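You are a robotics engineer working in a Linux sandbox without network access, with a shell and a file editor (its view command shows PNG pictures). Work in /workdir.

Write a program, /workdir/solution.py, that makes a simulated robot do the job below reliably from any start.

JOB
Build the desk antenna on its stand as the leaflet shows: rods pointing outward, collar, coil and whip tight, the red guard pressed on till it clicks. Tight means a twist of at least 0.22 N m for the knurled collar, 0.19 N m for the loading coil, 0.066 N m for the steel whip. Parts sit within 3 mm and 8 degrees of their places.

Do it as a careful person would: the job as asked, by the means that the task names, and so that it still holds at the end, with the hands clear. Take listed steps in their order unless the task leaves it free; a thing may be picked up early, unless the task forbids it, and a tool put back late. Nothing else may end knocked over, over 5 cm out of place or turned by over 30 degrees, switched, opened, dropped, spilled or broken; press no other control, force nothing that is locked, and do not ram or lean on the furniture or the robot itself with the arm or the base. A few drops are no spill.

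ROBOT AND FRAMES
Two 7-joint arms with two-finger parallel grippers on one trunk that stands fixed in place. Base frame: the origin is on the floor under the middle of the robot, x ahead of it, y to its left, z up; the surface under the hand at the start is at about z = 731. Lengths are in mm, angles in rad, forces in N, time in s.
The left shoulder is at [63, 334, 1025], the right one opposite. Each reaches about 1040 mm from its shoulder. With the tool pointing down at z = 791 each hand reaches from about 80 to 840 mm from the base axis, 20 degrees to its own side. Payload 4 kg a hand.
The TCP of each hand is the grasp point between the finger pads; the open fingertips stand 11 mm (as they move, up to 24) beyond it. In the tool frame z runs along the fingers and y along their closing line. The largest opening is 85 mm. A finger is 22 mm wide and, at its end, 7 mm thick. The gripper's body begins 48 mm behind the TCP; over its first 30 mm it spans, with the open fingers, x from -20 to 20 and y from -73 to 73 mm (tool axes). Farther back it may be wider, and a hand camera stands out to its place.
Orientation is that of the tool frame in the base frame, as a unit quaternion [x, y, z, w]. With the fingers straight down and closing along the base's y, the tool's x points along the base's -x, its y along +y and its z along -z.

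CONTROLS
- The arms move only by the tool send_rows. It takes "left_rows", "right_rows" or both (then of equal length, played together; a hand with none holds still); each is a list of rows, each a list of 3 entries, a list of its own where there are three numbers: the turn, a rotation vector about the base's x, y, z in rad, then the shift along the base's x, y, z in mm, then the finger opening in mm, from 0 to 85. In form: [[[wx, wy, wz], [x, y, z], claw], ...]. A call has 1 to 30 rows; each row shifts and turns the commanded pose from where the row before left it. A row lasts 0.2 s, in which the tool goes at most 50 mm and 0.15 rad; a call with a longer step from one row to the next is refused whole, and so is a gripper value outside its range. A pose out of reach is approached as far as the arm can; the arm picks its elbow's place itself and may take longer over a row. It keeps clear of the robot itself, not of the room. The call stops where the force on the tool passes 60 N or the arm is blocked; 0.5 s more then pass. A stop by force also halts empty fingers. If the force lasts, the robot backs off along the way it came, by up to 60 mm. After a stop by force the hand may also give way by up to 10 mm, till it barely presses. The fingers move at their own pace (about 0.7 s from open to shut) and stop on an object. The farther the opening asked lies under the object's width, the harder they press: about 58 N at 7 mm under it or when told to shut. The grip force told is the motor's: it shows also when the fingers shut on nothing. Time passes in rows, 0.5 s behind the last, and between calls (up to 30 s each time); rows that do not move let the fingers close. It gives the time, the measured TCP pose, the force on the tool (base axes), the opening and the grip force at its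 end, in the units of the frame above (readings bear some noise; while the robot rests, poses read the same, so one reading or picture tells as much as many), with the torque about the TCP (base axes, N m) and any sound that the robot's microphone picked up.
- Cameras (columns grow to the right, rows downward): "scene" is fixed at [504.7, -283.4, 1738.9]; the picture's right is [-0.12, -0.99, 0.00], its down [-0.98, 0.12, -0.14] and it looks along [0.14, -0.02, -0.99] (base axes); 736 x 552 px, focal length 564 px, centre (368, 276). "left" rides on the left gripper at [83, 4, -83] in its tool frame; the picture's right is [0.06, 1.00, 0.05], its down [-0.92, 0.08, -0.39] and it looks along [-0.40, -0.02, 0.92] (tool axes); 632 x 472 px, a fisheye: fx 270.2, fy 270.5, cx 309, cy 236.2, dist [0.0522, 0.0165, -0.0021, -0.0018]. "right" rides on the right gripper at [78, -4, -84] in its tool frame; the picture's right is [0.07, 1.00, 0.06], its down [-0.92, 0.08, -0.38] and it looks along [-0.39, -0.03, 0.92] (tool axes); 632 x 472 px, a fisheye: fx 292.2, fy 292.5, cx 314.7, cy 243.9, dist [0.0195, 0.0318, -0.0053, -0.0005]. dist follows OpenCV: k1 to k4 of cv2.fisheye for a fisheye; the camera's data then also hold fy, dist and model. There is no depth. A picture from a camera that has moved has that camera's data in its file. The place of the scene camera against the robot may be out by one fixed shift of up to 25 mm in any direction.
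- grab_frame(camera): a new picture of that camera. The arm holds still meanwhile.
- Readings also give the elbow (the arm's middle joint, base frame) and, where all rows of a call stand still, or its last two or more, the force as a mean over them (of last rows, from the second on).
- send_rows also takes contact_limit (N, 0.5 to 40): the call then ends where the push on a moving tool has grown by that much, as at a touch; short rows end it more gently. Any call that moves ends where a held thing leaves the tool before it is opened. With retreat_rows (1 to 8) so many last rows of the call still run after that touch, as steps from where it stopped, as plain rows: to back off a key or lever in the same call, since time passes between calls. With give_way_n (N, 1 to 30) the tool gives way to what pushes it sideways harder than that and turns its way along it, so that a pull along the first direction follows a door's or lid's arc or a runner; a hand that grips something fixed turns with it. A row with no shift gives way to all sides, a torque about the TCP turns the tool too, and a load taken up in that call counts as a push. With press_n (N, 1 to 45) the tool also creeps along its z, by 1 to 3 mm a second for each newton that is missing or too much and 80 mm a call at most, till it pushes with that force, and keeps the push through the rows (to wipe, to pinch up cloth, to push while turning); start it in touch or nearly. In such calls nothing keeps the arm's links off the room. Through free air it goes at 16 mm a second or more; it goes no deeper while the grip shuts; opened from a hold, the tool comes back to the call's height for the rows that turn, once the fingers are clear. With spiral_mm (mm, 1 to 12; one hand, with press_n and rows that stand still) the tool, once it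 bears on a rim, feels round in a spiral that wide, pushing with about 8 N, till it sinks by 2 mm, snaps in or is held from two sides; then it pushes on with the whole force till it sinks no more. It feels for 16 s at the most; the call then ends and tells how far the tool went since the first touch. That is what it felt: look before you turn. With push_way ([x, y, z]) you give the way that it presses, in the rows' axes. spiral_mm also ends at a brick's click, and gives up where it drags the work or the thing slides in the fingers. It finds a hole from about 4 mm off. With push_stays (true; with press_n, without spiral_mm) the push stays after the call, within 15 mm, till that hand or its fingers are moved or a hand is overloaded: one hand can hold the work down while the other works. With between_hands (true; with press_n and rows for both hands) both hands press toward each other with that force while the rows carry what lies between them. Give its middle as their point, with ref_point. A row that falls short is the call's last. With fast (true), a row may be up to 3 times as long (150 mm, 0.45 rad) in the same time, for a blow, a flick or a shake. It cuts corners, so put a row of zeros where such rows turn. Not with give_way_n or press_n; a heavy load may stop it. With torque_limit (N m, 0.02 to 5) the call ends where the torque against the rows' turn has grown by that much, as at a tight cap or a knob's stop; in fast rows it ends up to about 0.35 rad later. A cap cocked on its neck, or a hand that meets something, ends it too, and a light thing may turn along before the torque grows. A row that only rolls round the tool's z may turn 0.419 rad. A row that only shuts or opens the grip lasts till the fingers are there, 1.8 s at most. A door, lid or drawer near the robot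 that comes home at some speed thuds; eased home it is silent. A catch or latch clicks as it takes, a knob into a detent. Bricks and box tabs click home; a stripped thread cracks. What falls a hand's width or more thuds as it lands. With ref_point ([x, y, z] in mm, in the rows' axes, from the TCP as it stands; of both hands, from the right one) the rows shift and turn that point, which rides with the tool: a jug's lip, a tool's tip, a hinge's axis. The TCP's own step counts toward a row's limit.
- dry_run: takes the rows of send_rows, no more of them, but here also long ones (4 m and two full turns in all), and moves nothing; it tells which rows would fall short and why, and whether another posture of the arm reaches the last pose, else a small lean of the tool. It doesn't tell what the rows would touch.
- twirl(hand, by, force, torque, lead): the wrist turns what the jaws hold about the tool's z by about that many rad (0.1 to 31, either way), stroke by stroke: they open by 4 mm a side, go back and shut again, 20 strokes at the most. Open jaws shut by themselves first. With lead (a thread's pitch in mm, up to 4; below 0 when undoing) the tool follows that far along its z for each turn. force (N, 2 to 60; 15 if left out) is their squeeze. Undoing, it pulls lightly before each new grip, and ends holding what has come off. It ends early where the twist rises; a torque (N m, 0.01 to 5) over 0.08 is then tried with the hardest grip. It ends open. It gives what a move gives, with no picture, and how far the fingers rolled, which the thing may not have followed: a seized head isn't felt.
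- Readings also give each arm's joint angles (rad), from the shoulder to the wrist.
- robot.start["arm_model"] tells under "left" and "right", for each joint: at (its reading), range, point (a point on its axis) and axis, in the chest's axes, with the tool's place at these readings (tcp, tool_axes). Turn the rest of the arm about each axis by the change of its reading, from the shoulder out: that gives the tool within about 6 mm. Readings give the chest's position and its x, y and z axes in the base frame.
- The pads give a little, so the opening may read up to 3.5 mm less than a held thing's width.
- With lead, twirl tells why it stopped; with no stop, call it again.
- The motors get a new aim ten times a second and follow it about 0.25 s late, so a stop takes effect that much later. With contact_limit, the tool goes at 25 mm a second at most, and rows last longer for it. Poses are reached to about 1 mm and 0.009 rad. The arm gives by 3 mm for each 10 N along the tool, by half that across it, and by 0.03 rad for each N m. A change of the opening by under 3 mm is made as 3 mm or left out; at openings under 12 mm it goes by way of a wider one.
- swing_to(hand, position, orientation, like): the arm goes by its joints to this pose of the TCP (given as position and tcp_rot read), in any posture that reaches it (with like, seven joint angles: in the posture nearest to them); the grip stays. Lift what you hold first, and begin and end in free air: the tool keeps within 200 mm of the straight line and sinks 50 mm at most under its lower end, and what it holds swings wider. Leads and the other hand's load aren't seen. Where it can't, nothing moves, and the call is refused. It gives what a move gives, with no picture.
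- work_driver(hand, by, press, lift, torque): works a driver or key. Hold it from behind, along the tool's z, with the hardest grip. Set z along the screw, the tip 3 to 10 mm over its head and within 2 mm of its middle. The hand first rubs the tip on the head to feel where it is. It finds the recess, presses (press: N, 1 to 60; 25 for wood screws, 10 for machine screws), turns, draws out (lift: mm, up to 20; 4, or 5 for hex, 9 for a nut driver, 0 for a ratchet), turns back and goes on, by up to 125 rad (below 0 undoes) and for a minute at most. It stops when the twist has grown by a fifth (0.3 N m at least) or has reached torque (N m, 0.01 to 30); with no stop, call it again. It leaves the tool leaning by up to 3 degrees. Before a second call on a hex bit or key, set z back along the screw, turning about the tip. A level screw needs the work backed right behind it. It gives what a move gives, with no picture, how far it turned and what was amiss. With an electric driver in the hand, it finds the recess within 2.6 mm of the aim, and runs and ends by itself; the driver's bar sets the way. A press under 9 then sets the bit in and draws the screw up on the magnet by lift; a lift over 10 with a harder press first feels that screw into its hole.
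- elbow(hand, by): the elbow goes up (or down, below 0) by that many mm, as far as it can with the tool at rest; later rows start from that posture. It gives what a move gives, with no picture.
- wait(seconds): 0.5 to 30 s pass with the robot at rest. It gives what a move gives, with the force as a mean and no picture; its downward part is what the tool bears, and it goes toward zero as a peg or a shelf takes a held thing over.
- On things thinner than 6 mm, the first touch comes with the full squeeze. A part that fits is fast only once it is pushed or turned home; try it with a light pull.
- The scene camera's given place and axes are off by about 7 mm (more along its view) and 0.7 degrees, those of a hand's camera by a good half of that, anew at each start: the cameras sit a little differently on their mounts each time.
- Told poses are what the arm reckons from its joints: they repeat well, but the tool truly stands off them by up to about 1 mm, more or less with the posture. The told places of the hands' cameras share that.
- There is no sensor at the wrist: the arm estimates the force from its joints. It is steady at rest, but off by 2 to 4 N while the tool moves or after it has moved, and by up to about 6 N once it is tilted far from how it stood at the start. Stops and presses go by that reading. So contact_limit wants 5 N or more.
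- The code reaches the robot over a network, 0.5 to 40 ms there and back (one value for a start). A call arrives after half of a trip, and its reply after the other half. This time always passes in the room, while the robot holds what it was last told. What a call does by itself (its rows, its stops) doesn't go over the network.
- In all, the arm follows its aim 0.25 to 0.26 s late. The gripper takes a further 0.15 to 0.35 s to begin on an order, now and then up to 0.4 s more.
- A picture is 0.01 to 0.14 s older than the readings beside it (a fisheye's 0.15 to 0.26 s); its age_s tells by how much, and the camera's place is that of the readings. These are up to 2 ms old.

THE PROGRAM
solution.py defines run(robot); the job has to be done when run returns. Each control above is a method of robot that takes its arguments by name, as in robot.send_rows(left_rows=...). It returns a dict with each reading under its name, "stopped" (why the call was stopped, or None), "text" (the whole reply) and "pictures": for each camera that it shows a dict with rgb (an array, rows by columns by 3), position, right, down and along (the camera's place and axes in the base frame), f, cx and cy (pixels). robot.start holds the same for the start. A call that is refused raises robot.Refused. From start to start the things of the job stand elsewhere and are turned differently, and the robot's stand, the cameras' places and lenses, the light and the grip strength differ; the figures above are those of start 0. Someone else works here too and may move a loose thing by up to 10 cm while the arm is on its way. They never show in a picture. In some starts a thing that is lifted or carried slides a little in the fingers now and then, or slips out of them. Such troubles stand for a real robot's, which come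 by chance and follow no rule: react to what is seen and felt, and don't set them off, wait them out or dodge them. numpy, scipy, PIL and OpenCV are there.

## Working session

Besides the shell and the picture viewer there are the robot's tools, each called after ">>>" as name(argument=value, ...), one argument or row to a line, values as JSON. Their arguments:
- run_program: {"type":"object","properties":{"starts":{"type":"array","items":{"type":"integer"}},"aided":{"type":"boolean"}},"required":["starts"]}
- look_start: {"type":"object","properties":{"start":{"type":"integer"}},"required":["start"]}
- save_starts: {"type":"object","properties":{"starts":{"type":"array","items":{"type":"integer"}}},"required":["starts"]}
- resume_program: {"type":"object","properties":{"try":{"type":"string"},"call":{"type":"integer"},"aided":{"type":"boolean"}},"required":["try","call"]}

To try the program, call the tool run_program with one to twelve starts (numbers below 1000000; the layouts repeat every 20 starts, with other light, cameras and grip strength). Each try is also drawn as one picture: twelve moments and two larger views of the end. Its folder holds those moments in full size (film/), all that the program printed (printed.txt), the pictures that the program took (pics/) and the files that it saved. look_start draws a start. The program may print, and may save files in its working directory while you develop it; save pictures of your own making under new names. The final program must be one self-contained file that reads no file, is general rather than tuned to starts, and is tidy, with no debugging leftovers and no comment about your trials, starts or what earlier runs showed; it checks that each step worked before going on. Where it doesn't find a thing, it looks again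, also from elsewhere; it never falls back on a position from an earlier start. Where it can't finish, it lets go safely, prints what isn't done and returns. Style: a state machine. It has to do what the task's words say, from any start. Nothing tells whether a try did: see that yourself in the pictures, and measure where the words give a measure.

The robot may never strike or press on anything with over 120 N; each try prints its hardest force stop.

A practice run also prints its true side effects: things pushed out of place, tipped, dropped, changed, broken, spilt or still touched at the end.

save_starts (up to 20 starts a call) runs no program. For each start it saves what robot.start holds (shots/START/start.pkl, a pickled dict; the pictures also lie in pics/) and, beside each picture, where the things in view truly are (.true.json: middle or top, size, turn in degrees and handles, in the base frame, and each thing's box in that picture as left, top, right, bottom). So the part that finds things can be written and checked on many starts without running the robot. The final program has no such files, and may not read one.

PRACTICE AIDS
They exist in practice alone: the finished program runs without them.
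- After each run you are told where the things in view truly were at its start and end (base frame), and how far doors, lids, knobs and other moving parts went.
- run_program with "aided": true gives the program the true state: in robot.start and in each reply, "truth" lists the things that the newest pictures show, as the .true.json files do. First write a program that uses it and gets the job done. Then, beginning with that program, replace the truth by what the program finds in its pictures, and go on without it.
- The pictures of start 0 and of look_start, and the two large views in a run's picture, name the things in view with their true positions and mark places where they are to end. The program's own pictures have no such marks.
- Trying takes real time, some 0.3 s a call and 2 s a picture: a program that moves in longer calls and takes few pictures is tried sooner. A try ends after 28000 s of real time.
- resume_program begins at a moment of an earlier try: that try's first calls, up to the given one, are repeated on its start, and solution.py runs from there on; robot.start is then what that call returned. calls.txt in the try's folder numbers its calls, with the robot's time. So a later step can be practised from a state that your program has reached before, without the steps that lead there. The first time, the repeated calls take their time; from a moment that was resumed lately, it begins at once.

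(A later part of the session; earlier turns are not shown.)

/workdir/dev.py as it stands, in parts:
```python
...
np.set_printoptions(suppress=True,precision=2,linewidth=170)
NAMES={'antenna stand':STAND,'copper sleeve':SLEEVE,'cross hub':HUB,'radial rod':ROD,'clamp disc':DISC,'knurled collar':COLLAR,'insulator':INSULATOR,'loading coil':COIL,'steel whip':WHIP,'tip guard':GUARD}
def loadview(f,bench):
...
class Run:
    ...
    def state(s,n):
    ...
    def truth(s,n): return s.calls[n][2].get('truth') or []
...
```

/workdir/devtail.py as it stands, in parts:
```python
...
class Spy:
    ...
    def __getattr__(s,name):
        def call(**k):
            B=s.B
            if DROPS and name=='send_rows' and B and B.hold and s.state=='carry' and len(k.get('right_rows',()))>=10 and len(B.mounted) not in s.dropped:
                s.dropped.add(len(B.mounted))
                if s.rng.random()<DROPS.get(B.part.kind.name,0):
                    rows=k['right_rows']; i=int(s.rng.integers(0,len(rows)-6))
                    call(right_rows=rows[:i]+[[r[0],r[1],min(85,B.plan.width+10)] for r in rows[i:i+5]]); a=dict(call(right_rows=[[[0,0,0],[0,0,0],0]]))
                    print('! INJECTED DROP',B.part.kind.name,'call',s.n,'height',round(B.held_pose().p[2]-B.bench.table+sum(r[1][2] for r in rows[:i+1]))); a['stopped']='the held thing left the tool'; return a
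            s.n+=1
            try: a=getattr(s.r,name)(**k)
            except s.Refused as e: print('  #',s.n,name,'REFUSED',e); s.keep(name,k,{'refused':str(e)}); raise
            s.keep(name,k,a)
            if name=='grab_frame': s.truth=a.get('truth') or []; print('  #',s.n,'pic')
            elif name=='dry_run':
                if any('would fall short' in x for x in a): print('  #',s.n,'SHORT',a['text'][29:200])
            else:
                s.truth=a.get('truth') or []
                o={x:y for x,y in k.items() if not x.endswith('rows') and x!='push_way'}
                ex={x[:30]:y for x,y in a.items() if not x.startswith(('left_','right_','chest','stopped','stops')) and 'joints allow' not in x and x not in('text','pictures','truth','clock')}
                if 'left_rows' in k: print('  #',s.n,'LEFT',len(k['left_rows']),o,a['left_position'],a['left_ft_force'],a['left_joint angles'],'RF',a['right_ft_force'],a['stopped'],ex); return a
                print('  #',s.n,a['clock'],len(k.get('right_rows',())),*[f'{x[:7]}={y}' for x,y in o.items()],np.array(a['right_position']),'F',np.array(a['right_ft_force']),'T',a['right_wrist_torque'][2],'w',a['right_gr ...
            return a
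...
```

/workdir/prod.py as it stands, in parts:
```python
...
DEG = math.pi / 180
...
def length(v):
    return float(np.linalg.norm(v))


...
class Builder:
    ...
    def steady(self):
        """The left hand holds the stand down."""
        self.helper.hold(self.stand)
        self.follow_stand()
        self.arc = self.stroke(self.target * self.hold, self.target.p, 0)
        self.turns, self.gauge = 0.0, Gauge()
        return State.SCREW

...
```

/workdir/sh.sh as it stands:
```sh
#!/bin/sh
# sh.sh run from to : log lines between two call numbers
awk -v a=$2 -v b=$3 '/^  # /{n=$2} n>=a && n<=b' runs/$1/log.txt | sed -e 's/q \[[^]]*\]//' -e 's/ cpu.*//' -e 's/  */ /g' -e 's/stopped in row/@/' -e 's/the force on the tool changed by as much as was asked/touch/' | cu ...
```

```bash
cd /workdir && cat t24.py; python3 t24.py 022_start3 540 600; cat fin.py; python3 fin.py runs/022_start3; cat runs/022_start3/printed.txt | tail; ls runs/022_start3
```

```text
from dev import *
R=Run(sys.argv[1]); a0,a1=map(int,sys.argv[2:4]); B=R.state(a0); nm={v:k for k,v in NAMES.items()}[B.part.kind]
for n in range(a0,a1):
    name,k,a=R.calls[n]
    if name!='send_rows' or 'right_rows' not in k: continue
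    T={t['name']:t for t in R.truth(n)}; m=a['right_wrist_torque'][2]+np.cross(np.array(a['right_position'])-B.target.p,a['right_ft_force'])[2]/1000
    print(n,f"d{sum(r[0][2] for r in k['right_rows'])/DEG:.0f} m{m:.2f} w{a['right_grip_width']} g{a['right_grip_force']:.0f}",'F',*np.round(a['right_ft_force']).astype(int),'L',*np.round(a['left_ft_force']).astype(int),*[f"{int(T[x]['yaw'])}" for x in (nm,'antenna stand') if x in T])
540 d-8 m-0.30 w24.8 g18 F 3 -1 1 L 6 -4 28 -80 -179
541 d-8 m-0.42 w24.8 g18 F 2 -1 3 L 6 -4 28 -88 -179
542 d-8 m-0.47 w24.8 g18 F 2 -2 4 L 6 -4 28 -96 -179
543 d-8 m-0.37 w24.8 g18 F 0 -2 2 L 6 -3 28 -104 -179
544 d-8 m-0.24 w24.8 g18 F 1 -2 2 L 6 -4 28 -111 -179
545 d-8 m-0.09 w24.8 g18 F 2 -2 0 L 6 -4 28 -119 -179
546 d-8 m-0.02 w24.8 g18 F 2 -2 1 L 6 -4 28 -127 -179
547 d-8 m-0.02 w24.8 g18 F 0 -2 2 L 6 -4 28 -135 -180
548 d-8 m-0.01 w24.5 g18 F -3 -3 2 L 6 -4 28 -140 178
549 d-8 m-0.10 w24.5 g17 F -3 0 3 L 6 -4 28 -146 174
550 d-8 m-0.22 w24.5 g18 F 1 0 2 L 5 -3 29 -154 169
551 d-8 m-0.09 w24.5 g18 F 1 -2 2 L 6 -3 28 -162 169
552 d-8 m-0.05 w24.5 g18 F 0 -2 1 L 6 -3 29 -170 169
553 d-8 m-0.03 w24.5 g18 F 2 -2 -1 L 6 -3 29 -178 169
554 d0 m-0.19 w32.5 g0 F 1 2 -1 L 6 -3 28 -178 169
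555 d0 m-0.17 w32.5 g0 F 0 2 -1 L 6 -3 28 -178 169
556 d6 m-0.14 w32.5 g0 F 0 0 0 L 6 -3 28 -178 169
557 d6 m-0.20 w32.5 g0 F 0 -1 0 L 6 -3 28 -178 169
558 d6 m-0.19 w32.5 g0 F -1 0 0 L 6 -3 28 -178 169
559 d6 m-0.29 w32.5 g0 F -1 1 -1 L 6 -3 28 -178 169
560 d6 m-0.15 w32.5 g0 F -1 1 0 L 6 -3 28 -178 169
561 d6 m-0.27 w32.5 g0 F -1 1 -1 L 6 -3 28 -178 169
562 d6 m-0.22 w32.5 g0 F -1 0 -1 L 6 -3 28 -178 169
564 d0 m-0.19 w32.5 g0 F -2 0 -1 L 6 -3 28 -178 169
565 d0 m-0.23 w24.8 g30 F -1 -2 -1 L 6 -3 28 -178 169
566 d-6 m-0.08 w24.8 g30 F 0 -2 -1 L 6 -3 29 177 169
567 d-6 m-0.10 w24.8 g30 F 0 -2 0 L 6 -3 28 171 169
568 d-6 m-0.00 w24.8 g30 F 0 -2 0 L 6 -3 28 165 169
570 d-6 m0.02 w24.8 g30 F 0 -2 -1 L 5 -3 29 160 169
572 d-6 m-0.08 w24.8 g30 F 1 -2 -1 L 6 -3 28 154 169
573 d-6 m0.04 w24.8 g30 F 1 -3 -1 L 5 -3 29 148 169
575 d-6 m0.26 w24.8 g30 F 0 -2 -1 L 6 -3 28 143 168
577 d0 m-0.18 w32.5 g0 F 0 1 0 L 6 -3 29 142 168
578 d6 m-0.26 w32.5 g0 F 0 3 -2 L 6 -3 29 142 168
579 d6 m-0.38 w32.5 g0 F -1 1 0 L 6 -3 29 142 168
580 d6 m-0.29 w32.5 g0 F 0 0 -2 L 6 -3 29 142 168
581 d6 m-0.30 w32.5 g0 F 0 0 -1 L 6 -3 28 142 168
582 d6 m-0.27 w32.5 g0 F 1 2 -1 L 5 -3 29 142 168
583 d6 m-0.30 w32.5 g0 F 1 2 -1 L 6 -3 28 142 168
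584 d6 m-0.17 w32.5 g0 F 0 1 0 L 6 -3 28 142 168
586 d-0 m-0.24 w32.5 g0 F 0 1 0 L 6 -3 28 142 168
587 d0 m-0.32 w24.8 g30 F 0 -2 0 L 5 -3 28 142 168
588 d-6 m-0.07 w24.8 g30 F 0 -2 1 L 5 -3 29 137 168
589 d-6 m-0.12 w24.8 g29 F -2 0 0 L 5 -3 28 132 166
590 d-6 m0.03 w24.8 g30 F -2 0 -1 L 6 -3 28 126 166
592 d0 m-0.28 w32.5 g0 F -1 0 -1 L 5 -3 28 126 166
593 d-43 m-0.24 w32.5 g0 F 0 1 -1 L 6 -3 28 126 166
594 d0 m-0.28 w38.4 g0 F 0 1 -1 L 5 -3 28 126 166
595 d0 m-0.41 w38.4 g0 F -1 -1 0 L 6 -3 28 126 166
from dev import *
for d in sys.argv[1:]:
    R=Run(d.replace('runs/','').rstrip('/')); last={}
    for c in R.calls:
        if c:
            for t in c[2].get('truth') or []:
                if t['name'] in NAMES: last[t['name']]=t
    st=last['antenna stand']; Z=st['foot_top_z'][0]; s=st['size'][2]/162
    print(d,Z,round(s,3),' '.join(f"{NAMES[k].name[:4]} {(t['foot_top_z'][0]-Z)/s:.1f}-{(t['foot_top_z'][1]-Z)/s:.1f}" for k,t in last.items()))
print(last['steel whip'])
runs/022_start3 743.0 0.951 stan 0.0-162.0 slee 22.1-74.7 hub 76.8-94.7 rod 81.0-107.3 disc 106.2-121.0 insu 134.6-152.5 coll 119.9-134.6 coil 152.5-204.1 whip 195.7-288.2 guar 278.8-296.6
{'name': 'steel whip', 'centre': [656.0, -251.0, 973.0], 'size': [15.0, 15.0, 88.0], 'yaw': -153.0, 'tilt': 0, 'foot_top_z': [929.0, 1017.0]}
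The antenna is built.
calls.txt
film
film.png
log.txt
pics
printed.txt
replies.pkl
snap
solution.py
```

```bash
cd /workdir && cat > t25.py <<'E'
from dev import *
R=Run(sys.argv[1]); a0,a1=map(int,sys.argv[2:4]); B=R.state(a0); nm={v:k for k,v in NAMES.items()}[B.part.kind]
prev=None;tot=0
for n in range(a0,a1):
    name,k,a=R.calls[n]
    if name!='send_rows' or 'right_rows' not in k: continue
    T={t['name']:t for t in R.truth(n)}; m=a['right_wrist_torque'][2]+np.cross(np.array(a['right_position'])-B.target.p,a['right_ft_force'])[2]/1000
    if nm in T and 'antenna stand' in T:
        rel=T[nm]['yaw']-T['antenna stand']['yaw']; d=sum(r[0][2] for r in k['right_rows'])/DEG*(a['right_grip_force']>3)
        if prev is not None: tot+=d+(rel-prev-d+180)%360-180
        prev=rel
    if a['right_grip_force']>3: print(n,f"d{d:.0f} m{m:.2f} T{a['right_wrist_torque'][2]:.2f} g{a['right_grip_force']:.0f} z{a['right_position'][2]:.1f}",'F',*np.round(a['right_ft_force']).astype(int),f'tot {tot:.0f}',*[f"{x[:4]}{int(T[x]['yaw'])}/{T[x]['tilt']}" for x in ('insulator','knurled collar','antenna stand') if x in T],T[nm]['foot_top_z'][0] if nm in T else '')
E
grep -n '^> \(steady\|tighten\|release\)' runs/022_start3/log.txt | cut -c1-50; python3 t25.py 022_start3 460 595 | cut -c1-110
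```

```text
33:> steady coil call 471 cpu 2 wall 35
138:> tighten coil call 554 cpu 8 wall 263
186:> release coil call 593 cpu 11 wall 337
358:> steady whip call 713 cpu 37 wall 514
493:> tighten whip call 808 cpu 46 wall 866
526:> release whip call 835 cpu 49 wall 919
610:> release guard call 901 cpu 60 wall 1015
464 d0 m-0.07 T-0.15 g30 z779.2 F -2 1 -1 tot 0 insu24/0 knur10/0 ante-179/0 743.0
466 d0 m-0.07 T-0.38 g30 z823.8 F -2 0 1 tot 0 insu24/0 knur10/0 ante-179/0 788.0
468 d-15 m-0.26 T-0.26 g30 z942.5 F -2 2 0 tot -14 insu24/0 knur10/0 ante-179/0 906.0
470 d-0 m-0.32 T-0.32 g29 z943.6 F -2 1 0 tot -15 insu24/0 knur10/0 ante-179/0 907.0
471 d0 m-0.10 T-0.10 g30 z927.9 F 0 2 2 tot -15 insu24/0 knur10/0 ante-179/0 892.0
479 d0 m-0.06 T-0.06 g18 z927.9 F 2 2 1 tot -15 insu24/0 knur10/0 ante-179/0 892.0
480 d-230 m-0.20 T-0.19 g18 z927.8 F -4 2 -1 tot -245 insu24/0 knur10/0 ante-179/0 892.0
490 d0 m-0.21 T-0.21 g18 z927.7 F -3 0 2 tot -245 insu24/0 knur10/0 ante-179/0 892.0
491 d-230 m-0.28 T-0.27 g18 z927.2 F -6 -1 2 tot -475 insu24/0 knur10/0 ante-179/0 891.0
499 d0 m-0.29 T-0.29 g18 z926.2 F -2 0 1 tot -475 insu24/0 knur10/0 ante-179/0 891.0
500 d-230 m-0.07 T-0.07 g18 z925.5 F -4 -3 0 tot -706 insu24/0 knur10/0 ante-179/0 890.0
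507 d0 m-0.32 T-0.32 g21 z926.8 F -2 0 2 tot -706 insu24/0 knur10/0 ante-179/0 890.0
508 d-230 m-0.20 T-0.20 g21 z926.2 F -4 0 1 tot -937 insu24/0 knur10/0 ante-179/0 890.0
514 d0 m-0.17 T-0.17 g18 z925.1 F -5 1 0 tot -937 insu24/0 knur10/0 ante-179/0 890.0
515 d-230 m-0.26 T-0.25 g18 z924.4 F -4 0 0 tot -1168 insu24/0 knur10/0 ante-179/0 889.0
523 d0 m-0.27 T-0.27 g17 z925.2 F -3 0 -1 tot -1168 insu24/0 knur10/0 ante-179/0 889.0
524 d-216 m-0.27 T-0.26 g18 z924.7 F -6 -1 0 tot -1384 insu24/0 knur10/0 ante-179/0 889.0
525 d-8 m-0.31 T-0.30 g18 z924.7 F -7 -1 0 tot -1392 insu24/0 knur10/0 ante-179/0 889.0
526 d-6 m-0.25 T-0.24 g18 z924.7 F -7 -1 0 tot -1398 insu24/0 knur10/0 ante-179/0 889.0
533 d0 m-0.39 T-0.39 g18 z925.0 F -3 1 3 tot -1398 insu24/0 knur10/0 ante-179/0 888.0
534 d-8 m-0.43 T-0.43 g18 z925.0 F -5 0 3 tot -1406 insu24/0 knur10/0 ante-179/0 888.0
535 d-8 m-0.19 T-0.19 g18 z925.0 F -5 0 2 tot -1414 insu24/0 knur10/0 ante-179/0 888.0
536 d-8 m-0.26 T-0.26 g18 z925.0 F -5 0 2 tot -1422 insu24/0 knur10/0 ante-179/0 888.0
537 d-8 m-0.26 T-0.26 g18 z924.9 F -4 -1 3 tot -1430 insu24/0 knur10/0 ante-179/0 888.0
538 d-8 m-0.31 T-0.31 g18 z924.9 F -5 -1 2 tot -1438 insu24/0 knur10/0 ante-179/0 888.0
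539 d-8 m-0.39 T-0.39 g18 z925.1 F 0 0 2 tot -1446 insu24/0 knur10/0 ante-179/0 888.0
540 d-8 m-0.30 T-0.30 g18 z925.1 F 3 -1 1 tot -1454 insu24/0 knur10/0 ante-179/0 888.0
541 d-8 m-0.42 T-0.42 g18 z925.1 F 2 -1 3 tot -1462 insu24/0 knur10/0 ante-179/0 888.0
542 d-8 m-0.47 T-0.47 g18 z925.0 F 2 -2 4 tot -1470 insu24/0 knur10/0 ante-179/0 888.0
543 d-8 m-0.37 T-0.37 g18 z925.0 F 0 -2 2 tot -1478 insu23/0 knur7/0 ante-179/0 888.0
544 d-8 m-0.24 T-0.24 g18 z925.0 F 1 -2 2 tot -1485 insu23/0 knur7/0 ante-179/0 888.0
545 d-8 m-0.09 T-0.09 g18 z925.0 F 2 -2 0 tot -1493 insu22/0 knur7/0 ante-179/0 888.0
546 d-8 m-0.02 T-0.02 g18 z924.8 F 2 -2 1 tot -1501 insu22/0 knur6/0 ante-179/0 888.0
547 d-8 m-0.02 T-0.02 g18 z924.8 F 0 -2 2 tot -1508 insu22/0 knur6/0 ante-180/0 888.0
548 d-8 m-0.01 T-0.01 g18 z924.8 F -3 -3 2 tot -1511 insu19/0 knur3/0 ante178/0 888.0
549 d-8 m-0.10 T-0.11 g17 z924.7 F -3 0 3 tot -1513 insu14/0 knur-1/0 ante174/0 888.0
550 d-8 m-0.22 T-0.22 g18 z924.8 F 1 0 2 tot -1516 insu8/0 knur-8/0 ante169/0 888.0
551 d-8 m-0.09 T-0.09 g18 z924.8 F 1 -2 2 tot -1524 insu1/0 knur-14/0 ante169/0 888.0
552 d-8 m-0.05 T-0.05 g18 z924.8 F 0 -2 1 tot -1532 insu-4/0 knur-19/0 ante169/0 888.0
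553 d-8 m-0.03 T-0.03 g18 z924.7 F 2 -2 -1 tot -1540 insu-9/0 knur-24/0 ante169/0 888.0
565 d0 m-0.23 T-0.23 g30 z923.7 F -1 -2 -1 tot -1540 insu-9/0 knur-24/0 ante169/0 888.0
566 d-6 m-0.08 T-0.08 g30 z923.7 F 0 -2 -1 tot -1545 insu-12/0 knur-27/0 ante169/0 888.0
567 d-6 m-0.10 T-0.10 g30 z923.7 F 0 -2 0 tot -1551 insu-16/0 knur-30/0 ante169/0 888.0
568 d-6 m-0.00 T0.00 g30 z923.7 F 0 -2 0 tot -1557 insu-19/0 knur-34/0 ante169/0 888.0
570 d-6 m0.02 T0.02 g30 z923.7 F 0 -2 -1 tot -1562 insu-22/0 knur-37/0 ante169/0 888.0
572 d-6 m-0.08 T-0.08 g30 z923.7 F 1 -2 -1 tot -1568 insu-26/0 knur-40/0 ante169/0 888.0
573 d-6 m0.04 T0.04 g30 z923.7 F 1 -3 -1 tot -1574 insu-29/0 knur-43/0 ante169/0 888.0
575 d-6 m0.26 T0.26 g30 z923.8 F 0 -2 -1 tot -1578 insu-33/0 knur-47/0 ante168/0 888.0
587 d0 m-0.32 T-0.32 g30 z923.9 F 0 -2 0 tot -1579 insu-33/0 knur-47/0 ante168/0 888.0
588 d-6 m-0.07 T-0.07 g30 z923.9 F 0 -2 1 tot -1584 insu-36/0 knur-50/0 ante168/0 888.0
589 d-6 m-0.12 T-0.12 g29 z923.9 F -2 0 0 tot -1587 insu-40/0 knur-54/0 ante166/0 888.0
590 d-6 m0.03 T0.03 g30 z923.9 F -2 0 -1 tot -1593 insu-44/0 knur-58/0 ante166/0 888.0
```

```bash
cd /workdir && grep -n '^> \(steady\|tighten\|release\)\|^= tighten' runs/020_start3/log.txt | tail -9| cut -c1-150; sed -i "s/('insulator','knurled collar','antenna stand')/('insulator','knurled collar','clamp disc','cross hub','antenna stand')/" t25.py
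```

```text
1003:> tighten whip call 755 cpu 109 wall 1818
1047:= tighten SCREW n 14 twist -0.01 last3 -0.03 sd 0.089 grip 30 whip[ 1.5 -0.6  1.5] y-71 t0 stan[1.3 1.7 0.4] y177 t0
1058:> tighten whip call 802 cpu 110 wall 1936
1101:= tighten SCREW n 14 twist -0.02 last3 -0.09 sd 0.099 grip 30 whip[1.  0.1 1.5] y116 t0 stan[1.5 0.9 0.4] y178 t0
1111:> tighten whip call 847 cpu 111 wall 2054
1132:= tighten SCREW n 7 twist -0.06 last3 -0.00 sd 0.097 grip 30 whip[ 1.1 -0.9  1.6] y-82 t0 stan[1.6 0.5 0.4] y178 t0
1142:> tighten whip call 872 cpu 112 wall 2138
1165:= tighten RELEASE n 4 twist 0.20 last3 0.25 sd 0.093 grip 30 whip[0.8 1.7 2.2] y118 t0 stan[1.2 1.7 0.4] y178 t0
1166:> release whip call 893 cpu 112 wall 2187
```

```bash
cd /workdir; grep -n '^> \(steady\|tighten\|release\) coll\|^= tighten.*coll' runs/020_start3/log.txt | cut -c1-150; grep -c 'clamp disc' t25.py
```

```text
380:> steady collar call 280 cpu 60 wall 409
504:> tighten collar call 370 cpu 66 wall 845
521:= tighten RELEASE n 1 twist 0.60 last3 0.60 sd 0.079 grip 30 coll[0.4 0.3 0.4] y10 t0 stan[0.4 0.7 0.4] y-179 t0
522:> release collar call 385 cpu 67 wall 877
1
```

```bash
cd /workdir && python3 t25.py 020_start3 280 386 | cut -c1-120; W=130 ./sh.sh 020_start3 366 386
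```

```text
280 d0 m-0.08 T-0.08 g30 z893.7 F 0 -1 1 tot 0 insu84/0 knur6/0 clam10/0 cros-90/0 ante-179/0 868.0
290 d-230 m-0.08 T-0.08 g29 z892.9 F -3 -1 -2 tot -230 insu84/0 knur136/0 clam10/0 cros-90/0 ante-179/0 867.0
296 d0 m-0.26 T-0.26 g21 z893.3 F -1 0 1 tot -230 insu84/0 knur136/0 clam10/0 cros-90/0 ante-179/0 867.0
297 d-230 m-0.18 T-0.18 g20 z892.4 F -2 -1 0 tot -460 insu84/0 knur-94/0 clam10/0 cros-90/0 ante-179/0 866.0
303 d0 m-0.17 T-0.17 g24 z891.9 F 2 -1 1 tot -460 insu84/0 knur-94/0 clam10/0 cros-90/0 ante-179/0 866.0
304 d-230 m-0.34 T-0.34 g23 z891.1 F -3 0 -1 tot -690 insu84/0 knur36/0 clam10/0 cros-90/0 ante-179/0 865.0
309 d0 m-0.02 T-0.02 g23 z891.9 F -3 -2 1 tot -689 insu84/0 knur37/0 clam11/0 cros-90/0 ante-179/0 865.0
310 d-230 m-0.31 T-0.31 g24 z890.9 F -5 -2 -1 tot -919 insu84/0 knur167/0 clam11/0 cros-90/0 ante-179/0 864.0
316 d0 m-0.27 T-0.27 g21 z890.5 F -2 0 2 tot -920 insu84/0 knur166/0 clam11/0 cros-90/0 ante-179/0 864.0
317 d-230 m-0.24 T-0.24 g20 z889.6 F -5 0 0 tot -1150 insu84/0 knur-64/0 clam11/0 cros-90/0 ante-179/0 863.0
328 d0 m-0.30 T-0.30 g23 z889.4 F 0 -2 0 tot -1150 insu84/0 knur-64/0 clam11/0 cros-90/0 ante-179/0 863.0
329 d-230 m-0.23 T-0.23 g24 z888.6 F -2 -1 2 tot -1380 insu84/0 knur66/0 clam11/0 cros-90/0 ante-179/0 862.0
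337 d0 m-0.08 T-0.08 g24 z887.5 F 2 0 1 tot -1380 insu84/0 knur66/0 clam11/0 cros-90/0 ante-179/0 862.0
338 d-230 m-0.28 T-0.28 g23 z886.9 F -2 1 1 tot -1609 insu84/0 knur-163/0 clam11/0 cros-90/0 ante-179/0 861.0
343 d0 m-0.20 T-0.20 g18 z887.6 F -3 0 0 tot -1609 insu84/0 knur-163/0 clam11/0 cros-90/0 ante-179/0 861.0
344 d-230 m-0.18 T-0.18 g18 z886.6 F -4 0 1 tot -1839 insu84/0 knur-33/0 clam11/0 cros-90/0 ante-179/0 860.0
351 d0 m0.01 T0.01 g23 z886.2 F -2 1 0 tot -1839 insu84/0 knur-33/0 clam11/0 cros-90/0 ante-179/0 860.0
352 d-230 m-0.16 T-0.16 g23 z885.4 F -8 -3 0 tot -2069 insu84/0 knur97/0 clam11/0 cros-90/0 ante-179/0 859.0
358 d0 m-0.24 T-0.24 g23 z886.1 F -2 1 3 tot -2067 insu84/0 knur99/0 clam11/0 cros-90/0 ante-179/0 859.0
359 d-230 m-0.24 T-0.24 g23 z885.3 F -5 0 1 tot -2298 insu84/0 knur-132/0 clam11/0 cros-90/0 ante-179/0 858.0
368 d0 m-0.24 T-0.24 g18 z884.5 F -4 -1 3 tot -2298 insu84/0 knur-132/0 clam11/0 cros-90/0 ante-179/0 858.0
369 d-230 m-0.00 T0.00 g20 z883.5 F -2 -4 1 tot -2511 insu84/0 knur15/0 clam10/0 cros-90/0 ante-179/0 858.0
382 d0 m-0.30 T-0.30 g30 z883.6 F -2 -1 1 tot -2511 insu84/0 knur15/0 clam10/0 cros-90/0 ante-179/0 858.0
383 d-6 m0.31 T0.31 g30 z883.6 F -2 -2 0 tot -2516 insu84/0 knur10/0 clam10/0 cros-90/0 ante-179/0 858.0
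 # 366 612.7 1 [ 659.1 -254.2 884.6] F [-0.5 -1.6 0.9] T -0.21 w 35.5 0 | z858 y-132 t0
 # 367 613.4 1 [ 658.3 -253.6 883.9] F [-0.7 -0.7 1.9] T -0.29 w 35.5 0 | z858 y-132 t0
 # 368 615.0 1 [ 657.8 -253.9 884.5] F [-3.8 -1.3 3.4] T -0.24 w 28.1 18 | z858 y-132 t0
 # 369 622.1 29 torque_=0.9 [ 658.4 -256. 883.5] F [-2.2 -3.9 0.9] T 0.0 w 28.7 19 | z858 y15 t0
 # 370 623.7 1 [ 658.7 -255.7 883.3] F [-0.1 -0.8 0.2] T -0.39 w 36.0 0 | z858 y15 t0
= screw 0.27 turns 7.03 above 0.0 coll[ 0.7 -1.7 0.1] y15 t0 stan[0.5 0.5 0.4] y-179 t0
> tighten collar call 370
 # 371 624.4 1 [ 659.5 -253.1 884.1] F [-1.5 0.6 -1.2] T -0.32 w 36.0 0 | z858 y15 t0
 # 372 625.1 1 [ 659.5 -252.7 884.4] F [-0.3 0.2 0.4] T -0.31 w 36.0 0 | z858 y15 t0
 # 373 626.0 1 [ 659.6 -252.9 884.1] F [ 0.2 -0.3 0.1] T -0.37 w 36.0 0 | z858 y15 t0
 # 374 626.7 1 [ 659.6 -252.8 884.6] F [-0.3 0.8 -1.1] T -0.4 w 36.0 0 | z858 y15 t0
 # 375 627.4 1 [ 659.5 -252.6 883.5] F [-0.5 1.7 0.6] T -0.41 w 36.0 0 | z858 y15 t0
 # 376 628.1 1 [ 659. -253. 883.2] F [ 0.2 0. -0.5] T -0.34 w 36.0 0 | z858 y15 t0
 # 377 628.8 1 [ 659.2 -253.1 883.9] F [-0.2 -0.1 0.3] T -0.3 w 36.0 0 | z858 y15 t0
 # 378 629.5 1 [ 659.2 -252.8 884. ] F [-0.6 -0.6 -0.9] T -0.28 w 36.0 0 | z858 y15 t0
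 # 379 pic
= locate_stand True [ 658.4 -253.3 743.6] stan[0.4 0.7 0.4] y-179 t0 
 # 380 630.5 1 [ 658.7 -252.6 883.8] F [-0.4 -0.3 -1.1] T -0.23 w 36.0 0 | z858 y15 t0
 # 381 631.2 1 [ 658.8 -253.3 883.7] F [0. 0.9 0.3] T -0.31 w 36.0 0 | z858 y15 t0
 # 382 632.6 1 [ 657.9 -253.9 883.6] F [-2. -0.8 0.7] T -0.3 w 28.4 30 | z858 y15 t0
 # 383 633.3 1 [ 657.9 -253.9 883.6] F [-1.5 -1.9 0.5] T 0.31 w 28.4 29 | z858 y10 t0
 # 384 634.4 1 [ 658.4 -253.6 884.1] F [ 1.4 -0.1 0.4] T -0.36 w 36.4 0 | z858 y10 t0
 # 385 638.7 19 [ 658.3 -253.6 883.6] F [-1.1 -0.3 0.8] T -0.27 w 36.4 0 | z858 y10 t0
= tighten RELEASE n 1 twist 0.60 last3 0.60 sd 0.079 grip 30 coll[0.4 0.3 0.4] y10 t0 stan[0.4 0.7 0.4] y-179 t0
> release collar call 385
 # 386 639.8 1 [ 658.4 -253.5 883.7] F [ 0. -0.4 1.4] T -0.29 w 42.3 0 
```

```bash
cd /workdir && cat > t26.py <<'E'
from dev import *
import re
for d in sys.argv[1:]:
    d=d.replace('runs/','').rstrip('/')
    try: R=Run(d)
    except Exception as e: continue
    L=open(f'runs/{d}/log.txt').read()
    ms=[(m.group(1),int(m.group(2))) for m in re.finditer(r'^> release (collar|insulator|coil|whip|guard) call (\d+)',L,re.M)]
    out=[]
    for nm,n in ms:
        T={}
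        for k in range(max(0,n-15),n+1):
            if k<len(R.calls) and R.calls[k]: T.update({t['name']:t for t in R.calls[k][2].get('truth') or []})
        s=T['antenna stand']['yaw']
        out.append(nm[:4]+':'+','.join(f"{(T[x]['yaw']-s+180)%360-180:.0f}" for x in ('knurled collar','loading coil','steel whip')[:{'collar':1,'insulator':1,'coil':2}.get(nm,3)] if x in T))
    tw=re.findall(r'^= tighten RELEASE n (\d+) twist (\S+) .*grip (\d+)',L,re.M)
    if out: print(d,*out,tw)
E
python3 t26.py runs/013* runs/014* runs/016* runs/019* runs/02*
```

```text
013_start2 coll:-84 insu:-84 coil:-84,5 []
014_start10 coll:-79 insu:-79 coil:-62,-112 whip:-65,-117,-166 []
014_start3 coll:-178 insu:-178 coil:-174,-141 []
016_start7 coll:123 insu:122 coil:119,-14 whip:120,-13,143 guar:120,-13,143 []
019_start9 coll:-7 insu:-7 coil:-11,-1 whip:-12,-3,-51 guar:-12,-3,-51 [('8', '0.30', '33'), ('6', '0.25', '33'), ('2', '0.28', '33')]
020_start3 coll:-171 insu:-171 coil:-174,166 whip:-176,164,-60 [('1', '0.60', '30'), ('1', '0.76', '29'), ('4', '0.20', '30')]
020_start4 coll:-156 insu:-156 coil:-158,120 whip:-159,118,28 guar:-159,118,28 guar:-159,118,28 [('2', '0.57', '88'), ('1', '0.66', '88'), ('2', '0.39', '89')]
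020_start7 coll:-151 insu:-151 coil:-153,-21 whip:-152,-21,-131 guar:-152,-21,-131 guar:-152,-21,-131 guar:-152,-21,-131 guar:-152,-21,-131 guar:-151,-21,-130 guar:-151,-21,-130 guar:-151,-21,-130 guar:-151,-21,-130 guar:-151,-21,-130 guar:-152,-22,-131 [('9', '0.33', '37'), ('2', '0.46', '37'), ('16', '0.16', '37')]
021_start3 coil:99,-101 [('1', '0.59', '30')]
022_start3 coil:136,-40 whip:137,-40,41 guar:137,-40,41 [('10', '0.23', '30'), ('5', '0.17', '30')]
```

```bash
cd /workdir && grep -n '^> \(steady\|tighten\|release\) coil' runs/02[01]_start3/log.txt | cut -c1-80; grep -h -o "'heard': [^}]*" runs/02*/log.txt | sort | uniq -c
```

```text
runs/020_start3/log.txt:639:> steady coil call 465 cpu 95 wall 1035
runs/020_start3/log.txt:654:> tighten coil call 476 cpu 97 wall 1093
runs/020_start3/log.txt:686:> tighten coil call 502 cpu 98 wall 1166
runs/020_start3/log.txt:737:> tighten coil call 546 cpu 100 wall 1265
runs/020_start3/log.txt:772:> tighten coil call 575 cpu 101 wall 1339
runs/020_start3/log.txt:804:> tighten coil call 601 cpu 101 wall 1407
runs/020_start3/log.txt:836:> tighten coil call 627 cpu 102 wall 1476
runs/020_start3/log.txt:869:> tighten coil call 654 cpu 103 wall 1550
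runs/020_start3/log.txt:900:> tighten coil call 679 cpu 104 wall 1617
runs/020_start3/log.txt:917:> release coil call 693 cpu 104 wall 1654
runs/021_start3/log.txt:35:> steady coil call 473 cpu 3 wall 38
runs/021_start3/log.txt:127:> tighten coil call 540 cpu 7 wall 295
runs/021_start3/log.txt:147:> release coil call 557 cpu 8 wall 313
      3 'heard': 'snap'
      4 'heard': 'thud'
```

```bash
cd /workdir && python3 t25.py 020_start3 465 694 | sed 's/ T[-0-9.]*//; s/clam.*ante/ante/' | tail -13| cut -c1-120; echo; python3 t25.py 021_start3 473 558 | sed 's/ T[-0-9.]*//'| tail -6 | cut -c1-120; echo;  python3 t25.py 022_start3 471 595 | sed 's/ T[-0-9.]*//'| awk 'NR>22 && NR%3==0' | cut -c1-120
```

```text
653 d-230 m-0.23 g20 z925.7 F -8 -2 2 tot -1432 insu24/0 knur10/0 ante-179/0 888.0
665 d0 m-0.34 g30 z925.8 F -1 -1 0 tot -1432 insu24/0 knur10/0 ante-179/0 888.0
666 d-6 m-0.19 g30 z925.8 F 3 1 4 tot -1438 insu24/0 knur10/0 ante-179/0 888.0
667 d-6 m-0.27 g30 z925.8 F 3 -1 1 tot -1444 insu24/0 knur10/0 ante-179/0 888.0
668 d-6 m-0.24 g30 z925.8 F 2 0 1 tot -1450 insu24/0 knur10/0 ante-179/0 888.0
669 d-6 m-0.20 g30 z925.8 F 2 -2 2 tot -1455 insu24/0 knur10/0 ante-179/0 888.0
670 d-6 m-0.22 g30 z925.7 F 2 -1 2 tot -1461 insu24/0 knur10/0 ante-179/0 888.0
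671 d-6 m-0.16 g29 z925.7 F 2 0 2 tot -1467 insu24/0 knur10/0 ante-179/0 888.0
672 d-6 m-0.14 g30 z925.7 F 2 -1 2 tot -1472 insu24/0 knur10/0 ante-179/0 888.0
677 d0 m-0.29 g20 z926.1 F 1 0 0 tot -1472 insu24/0 knur10/0 ante-179/0 888.0
678 d-230 m-0.37 g20 z925.9 F 1 0 1 tot -1868 insu18/0 knur4/0 ante177/0 888.0
690 d0 m-0.19 g30 z925.9 F 3 1 2 tot -1868 insu18/0 knur4/0 ante177/0 888.0
691 d-6 m0.52 g30 z925.9 F 1 3 1 tot -1871 insu16/0 knur3/0 ante177/0 888.0

520 d-230 m-0.37 g18 z924.5 F -6 0 3 tot -1380 insu24/0 knur10/0 clam11/0 cros-90/0 ante-179/0 888.0
530 d0 m-0.27 g19 z923.6 F -3 0 -1 tot -1380 insu24/0 knur10/0 clam11/0 cros-90/0 ante-179/0 888.0
531 d-230 m0.08 g18 z923.1 F -4 -2 1 tot -1581 insu-57/0 knur-71/0 clam-18/0 cros-117/0 ante154/0 888.0
538 d0 m-0.30 g21 z923.6 F -2 0 2 tot -1581 insu-57/0 knur-71/0 clam-17/0 cros-117/0 ante154/0 888.0
553 d0 m-0.15 g30 z922.7 F -1 1 0 tot -1639 insu-101/0 knur-113/0 clam-24/0 cros-123/0 ante148/0 888.0
554 d-6 m0.35 g30 z922.7 F -2 2 0 tot -1639 insu-104/0 knur-116/0 clam-27/0 cros-126/0 ante145/0 888.0

541 d-8 m-0.42 g18 z925.1 F 2 -1 3 tot -1447 insu24/0 knur10/0 clam10/0 cros-90/0 ante-179/0 888.0
544 d-8 m-0.24 g18 z925.0 F 1 -2 2 tot -1470 insu23/0 knur7/0 clam10/0 cros-90/0 ante-179/0 888.0
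547 d-8 m-0.02 g18 z924.8 F 0 -2 2 tot -1493 insu22/0 knur6/0 clam10/0 cros-90/0 ante-180/0 888.0
550 d-8 m-0.22 g18 z924.8 F 1 0 2 tot -1501 insu8/0 knur-8/0 clam-2/0 cros-102/0 ante169/0 888.0
553 d-8 m-0.03 g18 z924.7 F 2 -2 -1 tot -1525 insu-9/0 knur-24/0 clam-3/0 cros-102/0 ante169/0 888.0
567 d-6 m-0.10 g30 z923.7 F 0 -2 0 tot -1536 insu-16/0 knur-30/0 clam-3/0 cros-103/0 ante169/0 888.0
572 d-6 m-0.08 g30 z923.7 F 1 -2 -1 tot -1553 insu-26/0 knur-40/0 clam-4/0 cros-103/0 ante169/0 888.0
587 d0 m-0.32 g30 z923.9 F 0 -2 0 tot -1564 insu-33/0 knur-47/0 clam-4/0 cros-103/0 ante168/0 888.0
590 d-6 m0.03 g30 z923.9 F -2 0 -1 tot -1578 insu-44/0 knur-58/0 clam-8/0 cros-107/0 ante166/0 888.0
```

```bash
cd /workdir && cat > t27.py <<'E'
from dev import *
R=Run(sys.argv[1])
for n in map(int,sys.argv[2:]):
    T=R.truth(n); st=[t for t in T if t['name']=='antenna stand'][0]
    print(n,*[f"{t['name'].split()[-1][:4]}{t['foot_top_z'][0]:.0f}-{t['foot_top_z'][1]:.0f}/{t['tilt']}/{(t['yaw']-st['yaw']+180)%360-180:.0f}" for t in T if t['name'] in NAMES and length((np.array(t['centre'])-st['centre'])[:2])<80])
E
python3 t27.py 020_start3 280 359 385; python3 t27.py 022_start3 540 547 549 550 551 553 590;  python3 t27.py 021_start3 531 556
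```

```text
280 stan743-897/0/0 slee764-814/0/30 hub816-833/0/89 rod820-844/0/-2 rod820-844/0/89 rod820-844/0/-91 rod820-844/0/178 disc844-858/0/-171 coll868-881/0/-175
359 stan743-897/0/0 slee764-814/0/30 hub816-833/0/89 rod820-844/0/-1 rod820-844/0/89 rod820-844/0/-91 rod820-844/0/178 disc844-858/0/-170 coll858-872/0/47
385 stan743-897/0/0 slee764-814/0/30 hub816-833/0/89 rod819-844/0/-1 rod819-844/0/89 rod819-844/0/-91 rod820-845/0/178 disc844-858/0/-171 coll858-871/0/-171
540 stan743-897/0/0 slee764-814/0/30 hub816-833/0/89 rod819-844/0/-1 rod819-844/0/89 rod819-844/0/-91 rod820-845/0/178 disc844-858/0/-171 insu871-888/0/-157 coll858-871/0/-171 coil888-937/0/99
547 stan743-897/0/0 slee764-814/0/31 hub816-833/0/90 rod819-844/0/0 rod819-844/0/89 rod819-845/0/-90 rod820-845/0/179 disc844-858/0/-170 insu871-888/0/-158 coll858-871/0/-174 coil888-937/0/45
549 stan743-897/0/0 slee764-814/0/31 hub816-833/0/90 rod819-844/0/0 rod819-844/0/89 rod819-844/0/-90 rod820-845/0/179 disc844-858/0/-170 insu871-888/0/-160 coll858-871/0/-175 coil888-937/0/40
550 stan743-897/0/0 slee764-814/0/30 hub816-833/0/89 rod819-844/0/-1 rod819-844/0/89 rod819-844/0/-91 rod819-845/0/178 disc844-858/0/-171 insu871-888/0/-161 coll858-871/0/-177 coil888-937/0/37
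551 stan743-897/0/0 slee764-814/0/30 hub816-833/0/89 rod819-845/0/-1 rod819-844/0/88 rod819-844/0/-91 rod819-844/0/178 disc844-858/0/-171 insu871-888/0/-168 coll858-871/0/177 coil888-937/0/29
553 stan743-897/0/0 slee764-814/0/30 hub815-833/0/89 rod819-845/0/-2 rod819-844/0/88 rod819-844/0/-91 rod819-844/0/177 disc844-858/0/-172 insu871-888/0/-178 coll858-871/0/167 coil888-937/0/13
590 stan743-897/0/0 slee764-814/0/30 hub815-833/0/87 rod819-845/0/-3 rod819-844/0/86 rod819-844/0/-93 rod819-844/0/176 disc844-857/0/-174 insu871-888/0/150 coll857-871/0/136 coil888-937/0/-40
531 stan743-897/0/0 slee764-814/0/31 hub815-833/0/89 rod819-845/0/-2 rod819-844/0/88 rod819-844/0/-91 rod819-844/0/177 disc844-857/0/-172 insu871-888/0/149 coll857-871/0/135 coil888-937/0/-43
556 stan743-897/0/0 slee764-814/0/30 hub816-833/0/89 rod819-844/0/3 rod819-844/0/88 rod819-844/0/-91 rod819-845/0/178 disc844-858/0/-172 insu871-888/0/111 coll857-871/0/99 coil888-937/0/-101
```

```bash
cd /workdir; cat > t28.py <<'E'
from dev import *
R=Run(sys.argv[1])
for n in map(int,sys.argv[2:]):
    T=R.truth(n); st=[t for t in T if t['name']=='antenna stand'][0]; a=R.calls[n][2]
    print(n,st['centre'],st['yaw'],st['tilt'],'L',a['left_position'],a['left_ft_force'],a['left_wrist_torque'],'R',a['right_position'],a['right_ft_force'],a['right_wrist_torque'])
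E
python3 t28.py 022_start3 545 547 548 549 550 551 554 589;  python3 t28.py 020_start3 677 678 690 691; python3 t28.py 021_start3 530 531 538 539 553 554
```

```text
545 [658.0, -253.0, 820.0] -179.0 0 L [634.5, -199.3, 783.9] [5.7, -3.5, 28.4] [1.23, -0.34, 0.0] R [659.0, -253.2, 925.0] [2.3, -2.4, 0.4] [0.05, -0.04, -0.09]
547 [658.0, -253.0, 820.0] -180.0 0 L [634.5, -199.3, 783.9] [5.7, -3.5, 28.3] [1.22, -0.34, -0.01] R [659.0, -253.3, 924.8] [-0.5, -2.0, 1.5] [0.2, -0.5, -0.02]
548 [657.0, -253.0, 820.0] 178.0 0 L [634.4, -199.3, 783.9] [5.7, -3.5, 28.4] [1.24, -0.33, -0.03] R [658.0, -252.7, 924.8] [-2.8, -3.3, 2.4] [0.23, -0.26, -0.01]
549 [657.0, -251.0, 820.0] 174.0 0 L [634.4, -199.3, 783.9] [5.9, -3.5, 28.2] [1.23, -0.34, -0.04] R [657.9, -251.2, 924.7] [-3.3, 0.3, 3.1] [-0.01, -0.36, -0.11]
550 [658.0, -252.0, 820.0] 169.0 0 L [634.5, -199.3, 783.8] [5.3, -3.1, 28.6] [1.26, -0.34, 0.01] R [659.3, -252.6, 924.8] [0.8, 0.3, 2.3] [-0.18, 0.08, -0.22]
551 [658.0, -252.0, 820.0] 169.0 0 L [634.5, -199.2, 783.8] [5.7, -3.4, 28.4] [1.23, -0.34, -0.01] R [659.3, -252.7, 924.8] [1.2, -1.6, 1.5] [-0.18, -0.05, -0.09]
554 [658.0, -252.0, 820.0] 169.0 0 L [634.4, -199.2, 783.8] [5.7, -3.4, 28.5] [1.26, -0.3, -0.05] R [658.9, -251.4, 924.4] [0.6, 1.7, -1.0] [-0.24, -0.19, -0.19]
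589 [657.0, -252.0, 820.0] 166.0 0 L [634.4, -198.9, 783.8] [5.3, -2.9, 28.3] [1.21, -0.36, 0.03] R [658.2, -251.6, 923.9] [-2.0, -0.5, -0.4] [-0.03, -0.19, -0.12]
677 [658.0, -253.0, 820.0] -179.0 0 L [602.2, -231.5, 782.2] [0.4, -2.6, 30.0] [0.01, -0.43, 0.26] R [658.3, -253.2, 926.1] [0.6, -0.2, -0.4] [0.07, -0.15, -0.29]
678 [657.0, -256.0, 820.0] 177.0 0 L [602.2, -232.0, 782.2] [0.6, -2.8, 29.7] [-0.01, -0.43, 0.11] R [659.4, -250.8, 925.9] [0.8, -0.3, 0.7] [0.09, -0.37, -0.37]
690 [657.0, -256.0, 820.0] 177.0 0 L [602.1, -232.0, 782.2] [2.4, -4.8, 28.0] [-0.04, -0.44, 0.32] R [658.4, -255.1, 925.9] [3.3, 0.8, 2.2] [-0.19, 0.05, -0.2]
691 [657.0, -256.0, 820.0] 177.0 0 L [602.1, -232.0, 782.2] [0.7, -3.1, 29.5] [-0.01, -0.4, 0.24] R [658.4, -255.3, 925.9] [0.9, 2.7, 1.2] [-0.49, -0.33, 0.52]
530 [658.0, -253.0, 820.0] -179.0 0 L [634.0, -198.8, 784.0] [4.3, -3.6, 29.1] [1.35, -0.25, 0.22] R [658.0, -253.7, 923.6] [-2.9, 0.3, -0.6] [0.04, -0.17, -0.27]
531 [659.0, -254.0, 820.0] 154.0 0 L [633.9, -198.4, 784.1] [3.3, -2.2, 30.0] [1.17, -0.21, 0.2] R [659.5, -254.1, 923.1] [-3.7, -1.6, 1.0] [0.08, -0.47, 0.09]
538 [659.0, -254.0, 820.0] 154.0 0 L [633.8, -198.4, 784.0] [3.5, -2.5, 29.5] [1.28, -0.18, 0.08] R [659.4, -254.7, 923.6] [-2.2, 0.1, 2.0] [0.06, -0.18, -0.3]
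539 [664.0, -249.0, 825.0] 155.0 5 L [633.8, -198.8, 783.9] [3.6, -2.7, 30.5] [1.46, -0.28, 0.19] R [662.5, -265.0, 927.5] [0.0, -4.2, -1.4] [-0.38, -0.56, -0.16]
553 [660.0, -256.0, 820.0] 148.0 0 L [633.5, -198.8, 783.8] [3.8, -3.1, 29.9] [1.53, -0.21, 0.26] R [660.5, -255.9, 922.7] [-0.8, 0.9, -0.4] [-0.34, 0.12, -0.15]
554 [661.0, -256.0, 820.0] 145.0 0 L [633.7, -198.3, 784.0] [3.6, -1.7, 31.1] [1.21, 0.05, -0.06] R [660.6, -256.2, 922.7] [-1.8, 1.9, 0.2] [-0.17, -0.08, 0.35]
```

```bash
cd /workdir && grep -h '^= steady' runs/019*/log.txt runs/02*/log.txt | cut -c1-150; cat > t29.py <<'E'
from dev import *
import re
for d in sys.argv[1:]:
    d=d.replace('runs/','').rstrip('/'); R=Run(d)
    for m in re.finditer(r'^= steady.*\n> screw (\w+) call (\d+)',open(f'runs/{d}/log.txt').read(),re.M):
        n=int(m.group(2)); a=[c[2] for c in R.calls[:n+1] if c and 'left_position' in c[2]][-1]; st=[t for t in R.truth(n) if t['name']=='antenna stand'][0]
        b=[c[2] for c in R.calls[:n+1] if c and 'left_rows' in c[1] and c[0]=='send_rows' and 'press_n' not in c[1]][-1]
        F=np.array(a['left_ft_force'])-b['left_ft_force']; T=(np.array(a['left_wrist_torque'])-b['left_wrist_torque'])*1000; p=np.array(a['left_position'])
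        r=np.cross(F,T)/(F@F); r+=F*(st['foot_top_z'][0]+21-p[2]-r[2])/F[2]
        print(d,m.group(1),'F',F,'contact-stand',(p+r-st['centre'])[:2],round(length((p+r-st['centre'])[:2])),'tcp z',round(p[2]-st['foot_top_z'][0],1),'sank',round(b['left_position'][2]-p[2],1))
E
python3 t29.py runs/019* runs/02*
```

```text
= steady 36 [485.  375.9 775.9] z[-2.   9.2 -3.5] x[7.8 3.6 5. ] F[-3.2 -1.2  1.6] q[0.707, 1.395, -0.019, 0.927, -1.616, 0.956, 1.248]
= steady 36 [490.9 379.4 775.8] z[-2.9  8.9 -3.6] x[7.4 4.4 5.1] F[-3.6 -1.9  1.4] q[0.653, 1.485, -0.141, 0.689, -1.319, 1.009, 1.065]
= steady 36 [484.3 375.8 776. ] z[-2.9  8.9 -3.6] x[7.4 4.5 5. ] F[-3.1 -3.   1.2] q[0.62, 1.475, -0.248, 0.737, -1.227, 0.96, 1.079]
= steady 33 [638.1 198.2 782.4] z[ 3.9  8.3 -4. ] x[ 8.6 -1.7  4.8] F[ 1.2  1.8 24.7] q[0.531, 1.182, -0.002, 1.487, -2.325, 0.799, 1.751]
= steady 38 [602.3 232.7 782.4] z[ 8.3  3.8 -4. ] x[-1.7  8.6  4.8] F[ 0.8  4.2 25.9] q[0.997, 1.175, -0.003, 1.506, 2.377, 0.796, -1.772]
= steady 31 [637.5 200.5 783.8] z[ 3.7  8.1 -4.6] x[ 8.8 -1.4  4.5] F[ 3.8  8.8 21.6] q[0.0, 1.548, -1.18, 1.436, 2.623, 0.265, -2.286]
= steady 29 [679.5 281.  770. ] z[ 9.3  2.  -3.1] x[1.6 5.3 8.3] F[ 4.2  5.6 21.6] q[1.229, 1.468, 0.531, 0.932, 1.475, 0.546, -1.895]
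= steady 29 [677.6 281.3 770. ] z[ 9.3  2.1 -3. ] x[1.5 5.3 8.3] F[ 6.   4.7 21.6] q[1.26, 1.484, 0.607, 0.941, 1.412, 0.508, -1.902]
= steady 36 [677.7 288.1 771.3] z[ 8.6  1.9 -4.7] x[0.5 8.9 4.5] F[ 5.6  3.9 22.8] q[1.232, 1.421, 0.632, 0.885, 0.871, 0.391, -0.817]
= steady 47 [704.5 188.1 785.2] z[ 3.7  8.  -4.7] x[-7.   5.7  4.3] F[ 5.2  5.9 21.4] q[0.051, 1.47, -0.997, 1.21, -0.436, -0.003, 2.744]
= steady 47 [702.6 184.9 785.2] z[ 3.7  8.  -4.7] x[-7.   5.7  4.3] F[ 5.2  9.  21.7] q[0.04, 1.471, -1.004, 1.227, -0.255, -0.017, 2.567]
= steady 47 [702.1 182.7 785.2] z[ 3.7  8.  -4.7] x[-7.1  5.7  4.2] F[ 5.4  7.1 21.9] q[0.035, 1.47, -1.002, 1.23, -0.133, -0.014, 2.452]
= steady 33 [634.4 198.9 784.3] z[ 4.5  7.5 -4.8] x[ 8.6 -2.2  4.6] F[ 4.9  3.3 21.5] q[0.616, 1.112, 0.033, 1.534, -2.47, 0.653, 1.752]
= steady 33 [635.1 199.2 784.1] z[ 4.5  7.5 -4.8] x[ 8.6 -2.1  4.7] F[ 4.9  3.1 21.3] q[0.616, 1.114, 0.03, 1.532, -2.473, 0.648, 1.766]
= steady 33 [648.8 195.3 783.7] z[ 1.9  8.6 -4.6] x[8.9 0.5 4.6] F[ 3.2  4.6 21.2] q[0.302, 1.239, -0.298, 1.257, -1.59, 0.597, 1.396]
019_start9 collar F [-0.7  0.8  2.4] contact-stand [-118.55   25.39] 121 tcp z 38.9 sank 12.0
019_start9 coil F [-2.8  1.6  2.5] contact-stand [64.31 54.04] 84 tcp z 38.8 sank 13.1
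019_start9 whip F [-2.   2.6  3.4] contact-stand [32.5  91.89] 97 tcp z 39.0 sank 10.7
020_start3 collar F [ 0.  -1.8 24.4] contact-stand [-2.43 38.71] 39 tcp z 39.4 sank 10.6
020_start3 coil F [ 2.9 -1.9 24.7] contact-stand [-40.56  22.98] 47 tcp z 39.4 sank 11.7
020_start3 whip F [ 4.6 -7.6 22.4] contact-stand [-6.82 36.71] 37 tcp z 40.8 sank 9.4
020_start4 collar F [ 5.6 -6.7 19. ] contact-stand [-57.73  19.91] 61 tcp z 41.0 sank 7.4
020_start4 coil F [ 7.4 -4.9 19.4] contact-stand [-57.57  23.02] 62 tcp z 41.0 sank 7.5
020_start4 whip F [ 7.4 -4.5 19.4] contact-stand [-54.4  17.6] 57 tcp z 42.3 sank 8.0
020_start7 collar F [ 3.7 -5.3 21.1] contact-stand [-14.26  34.03] 37 tcp z 40.2 sank 8.8
020_start7 coil F [ 4.5 -7.9 21.6] contact-stand [-16.29  44.11] 47 tcp z 40.2 sank 9.0
020_start7 whip F [ 3.1 -5.9 22.5] contact-stand [-13.06  44.81] 47 tcp z 40.2 sank 8.2
021_start3 coil F [ 4.6 -1.7 22.2] contact-stand [-14.75  98.04] 99 tcp z 41.3 sank 8.4
022_start3 coil F [ 4.5 -1.6 21. ] contact-stand [-7.77 99.61] 100 tcp z 41.1 sank 9.2
022_start3 whip F [ 3.3 -3.9 20.4] contact-stand [-7.14 45.43] 46 tcp z 40.7 sank 9.4
```

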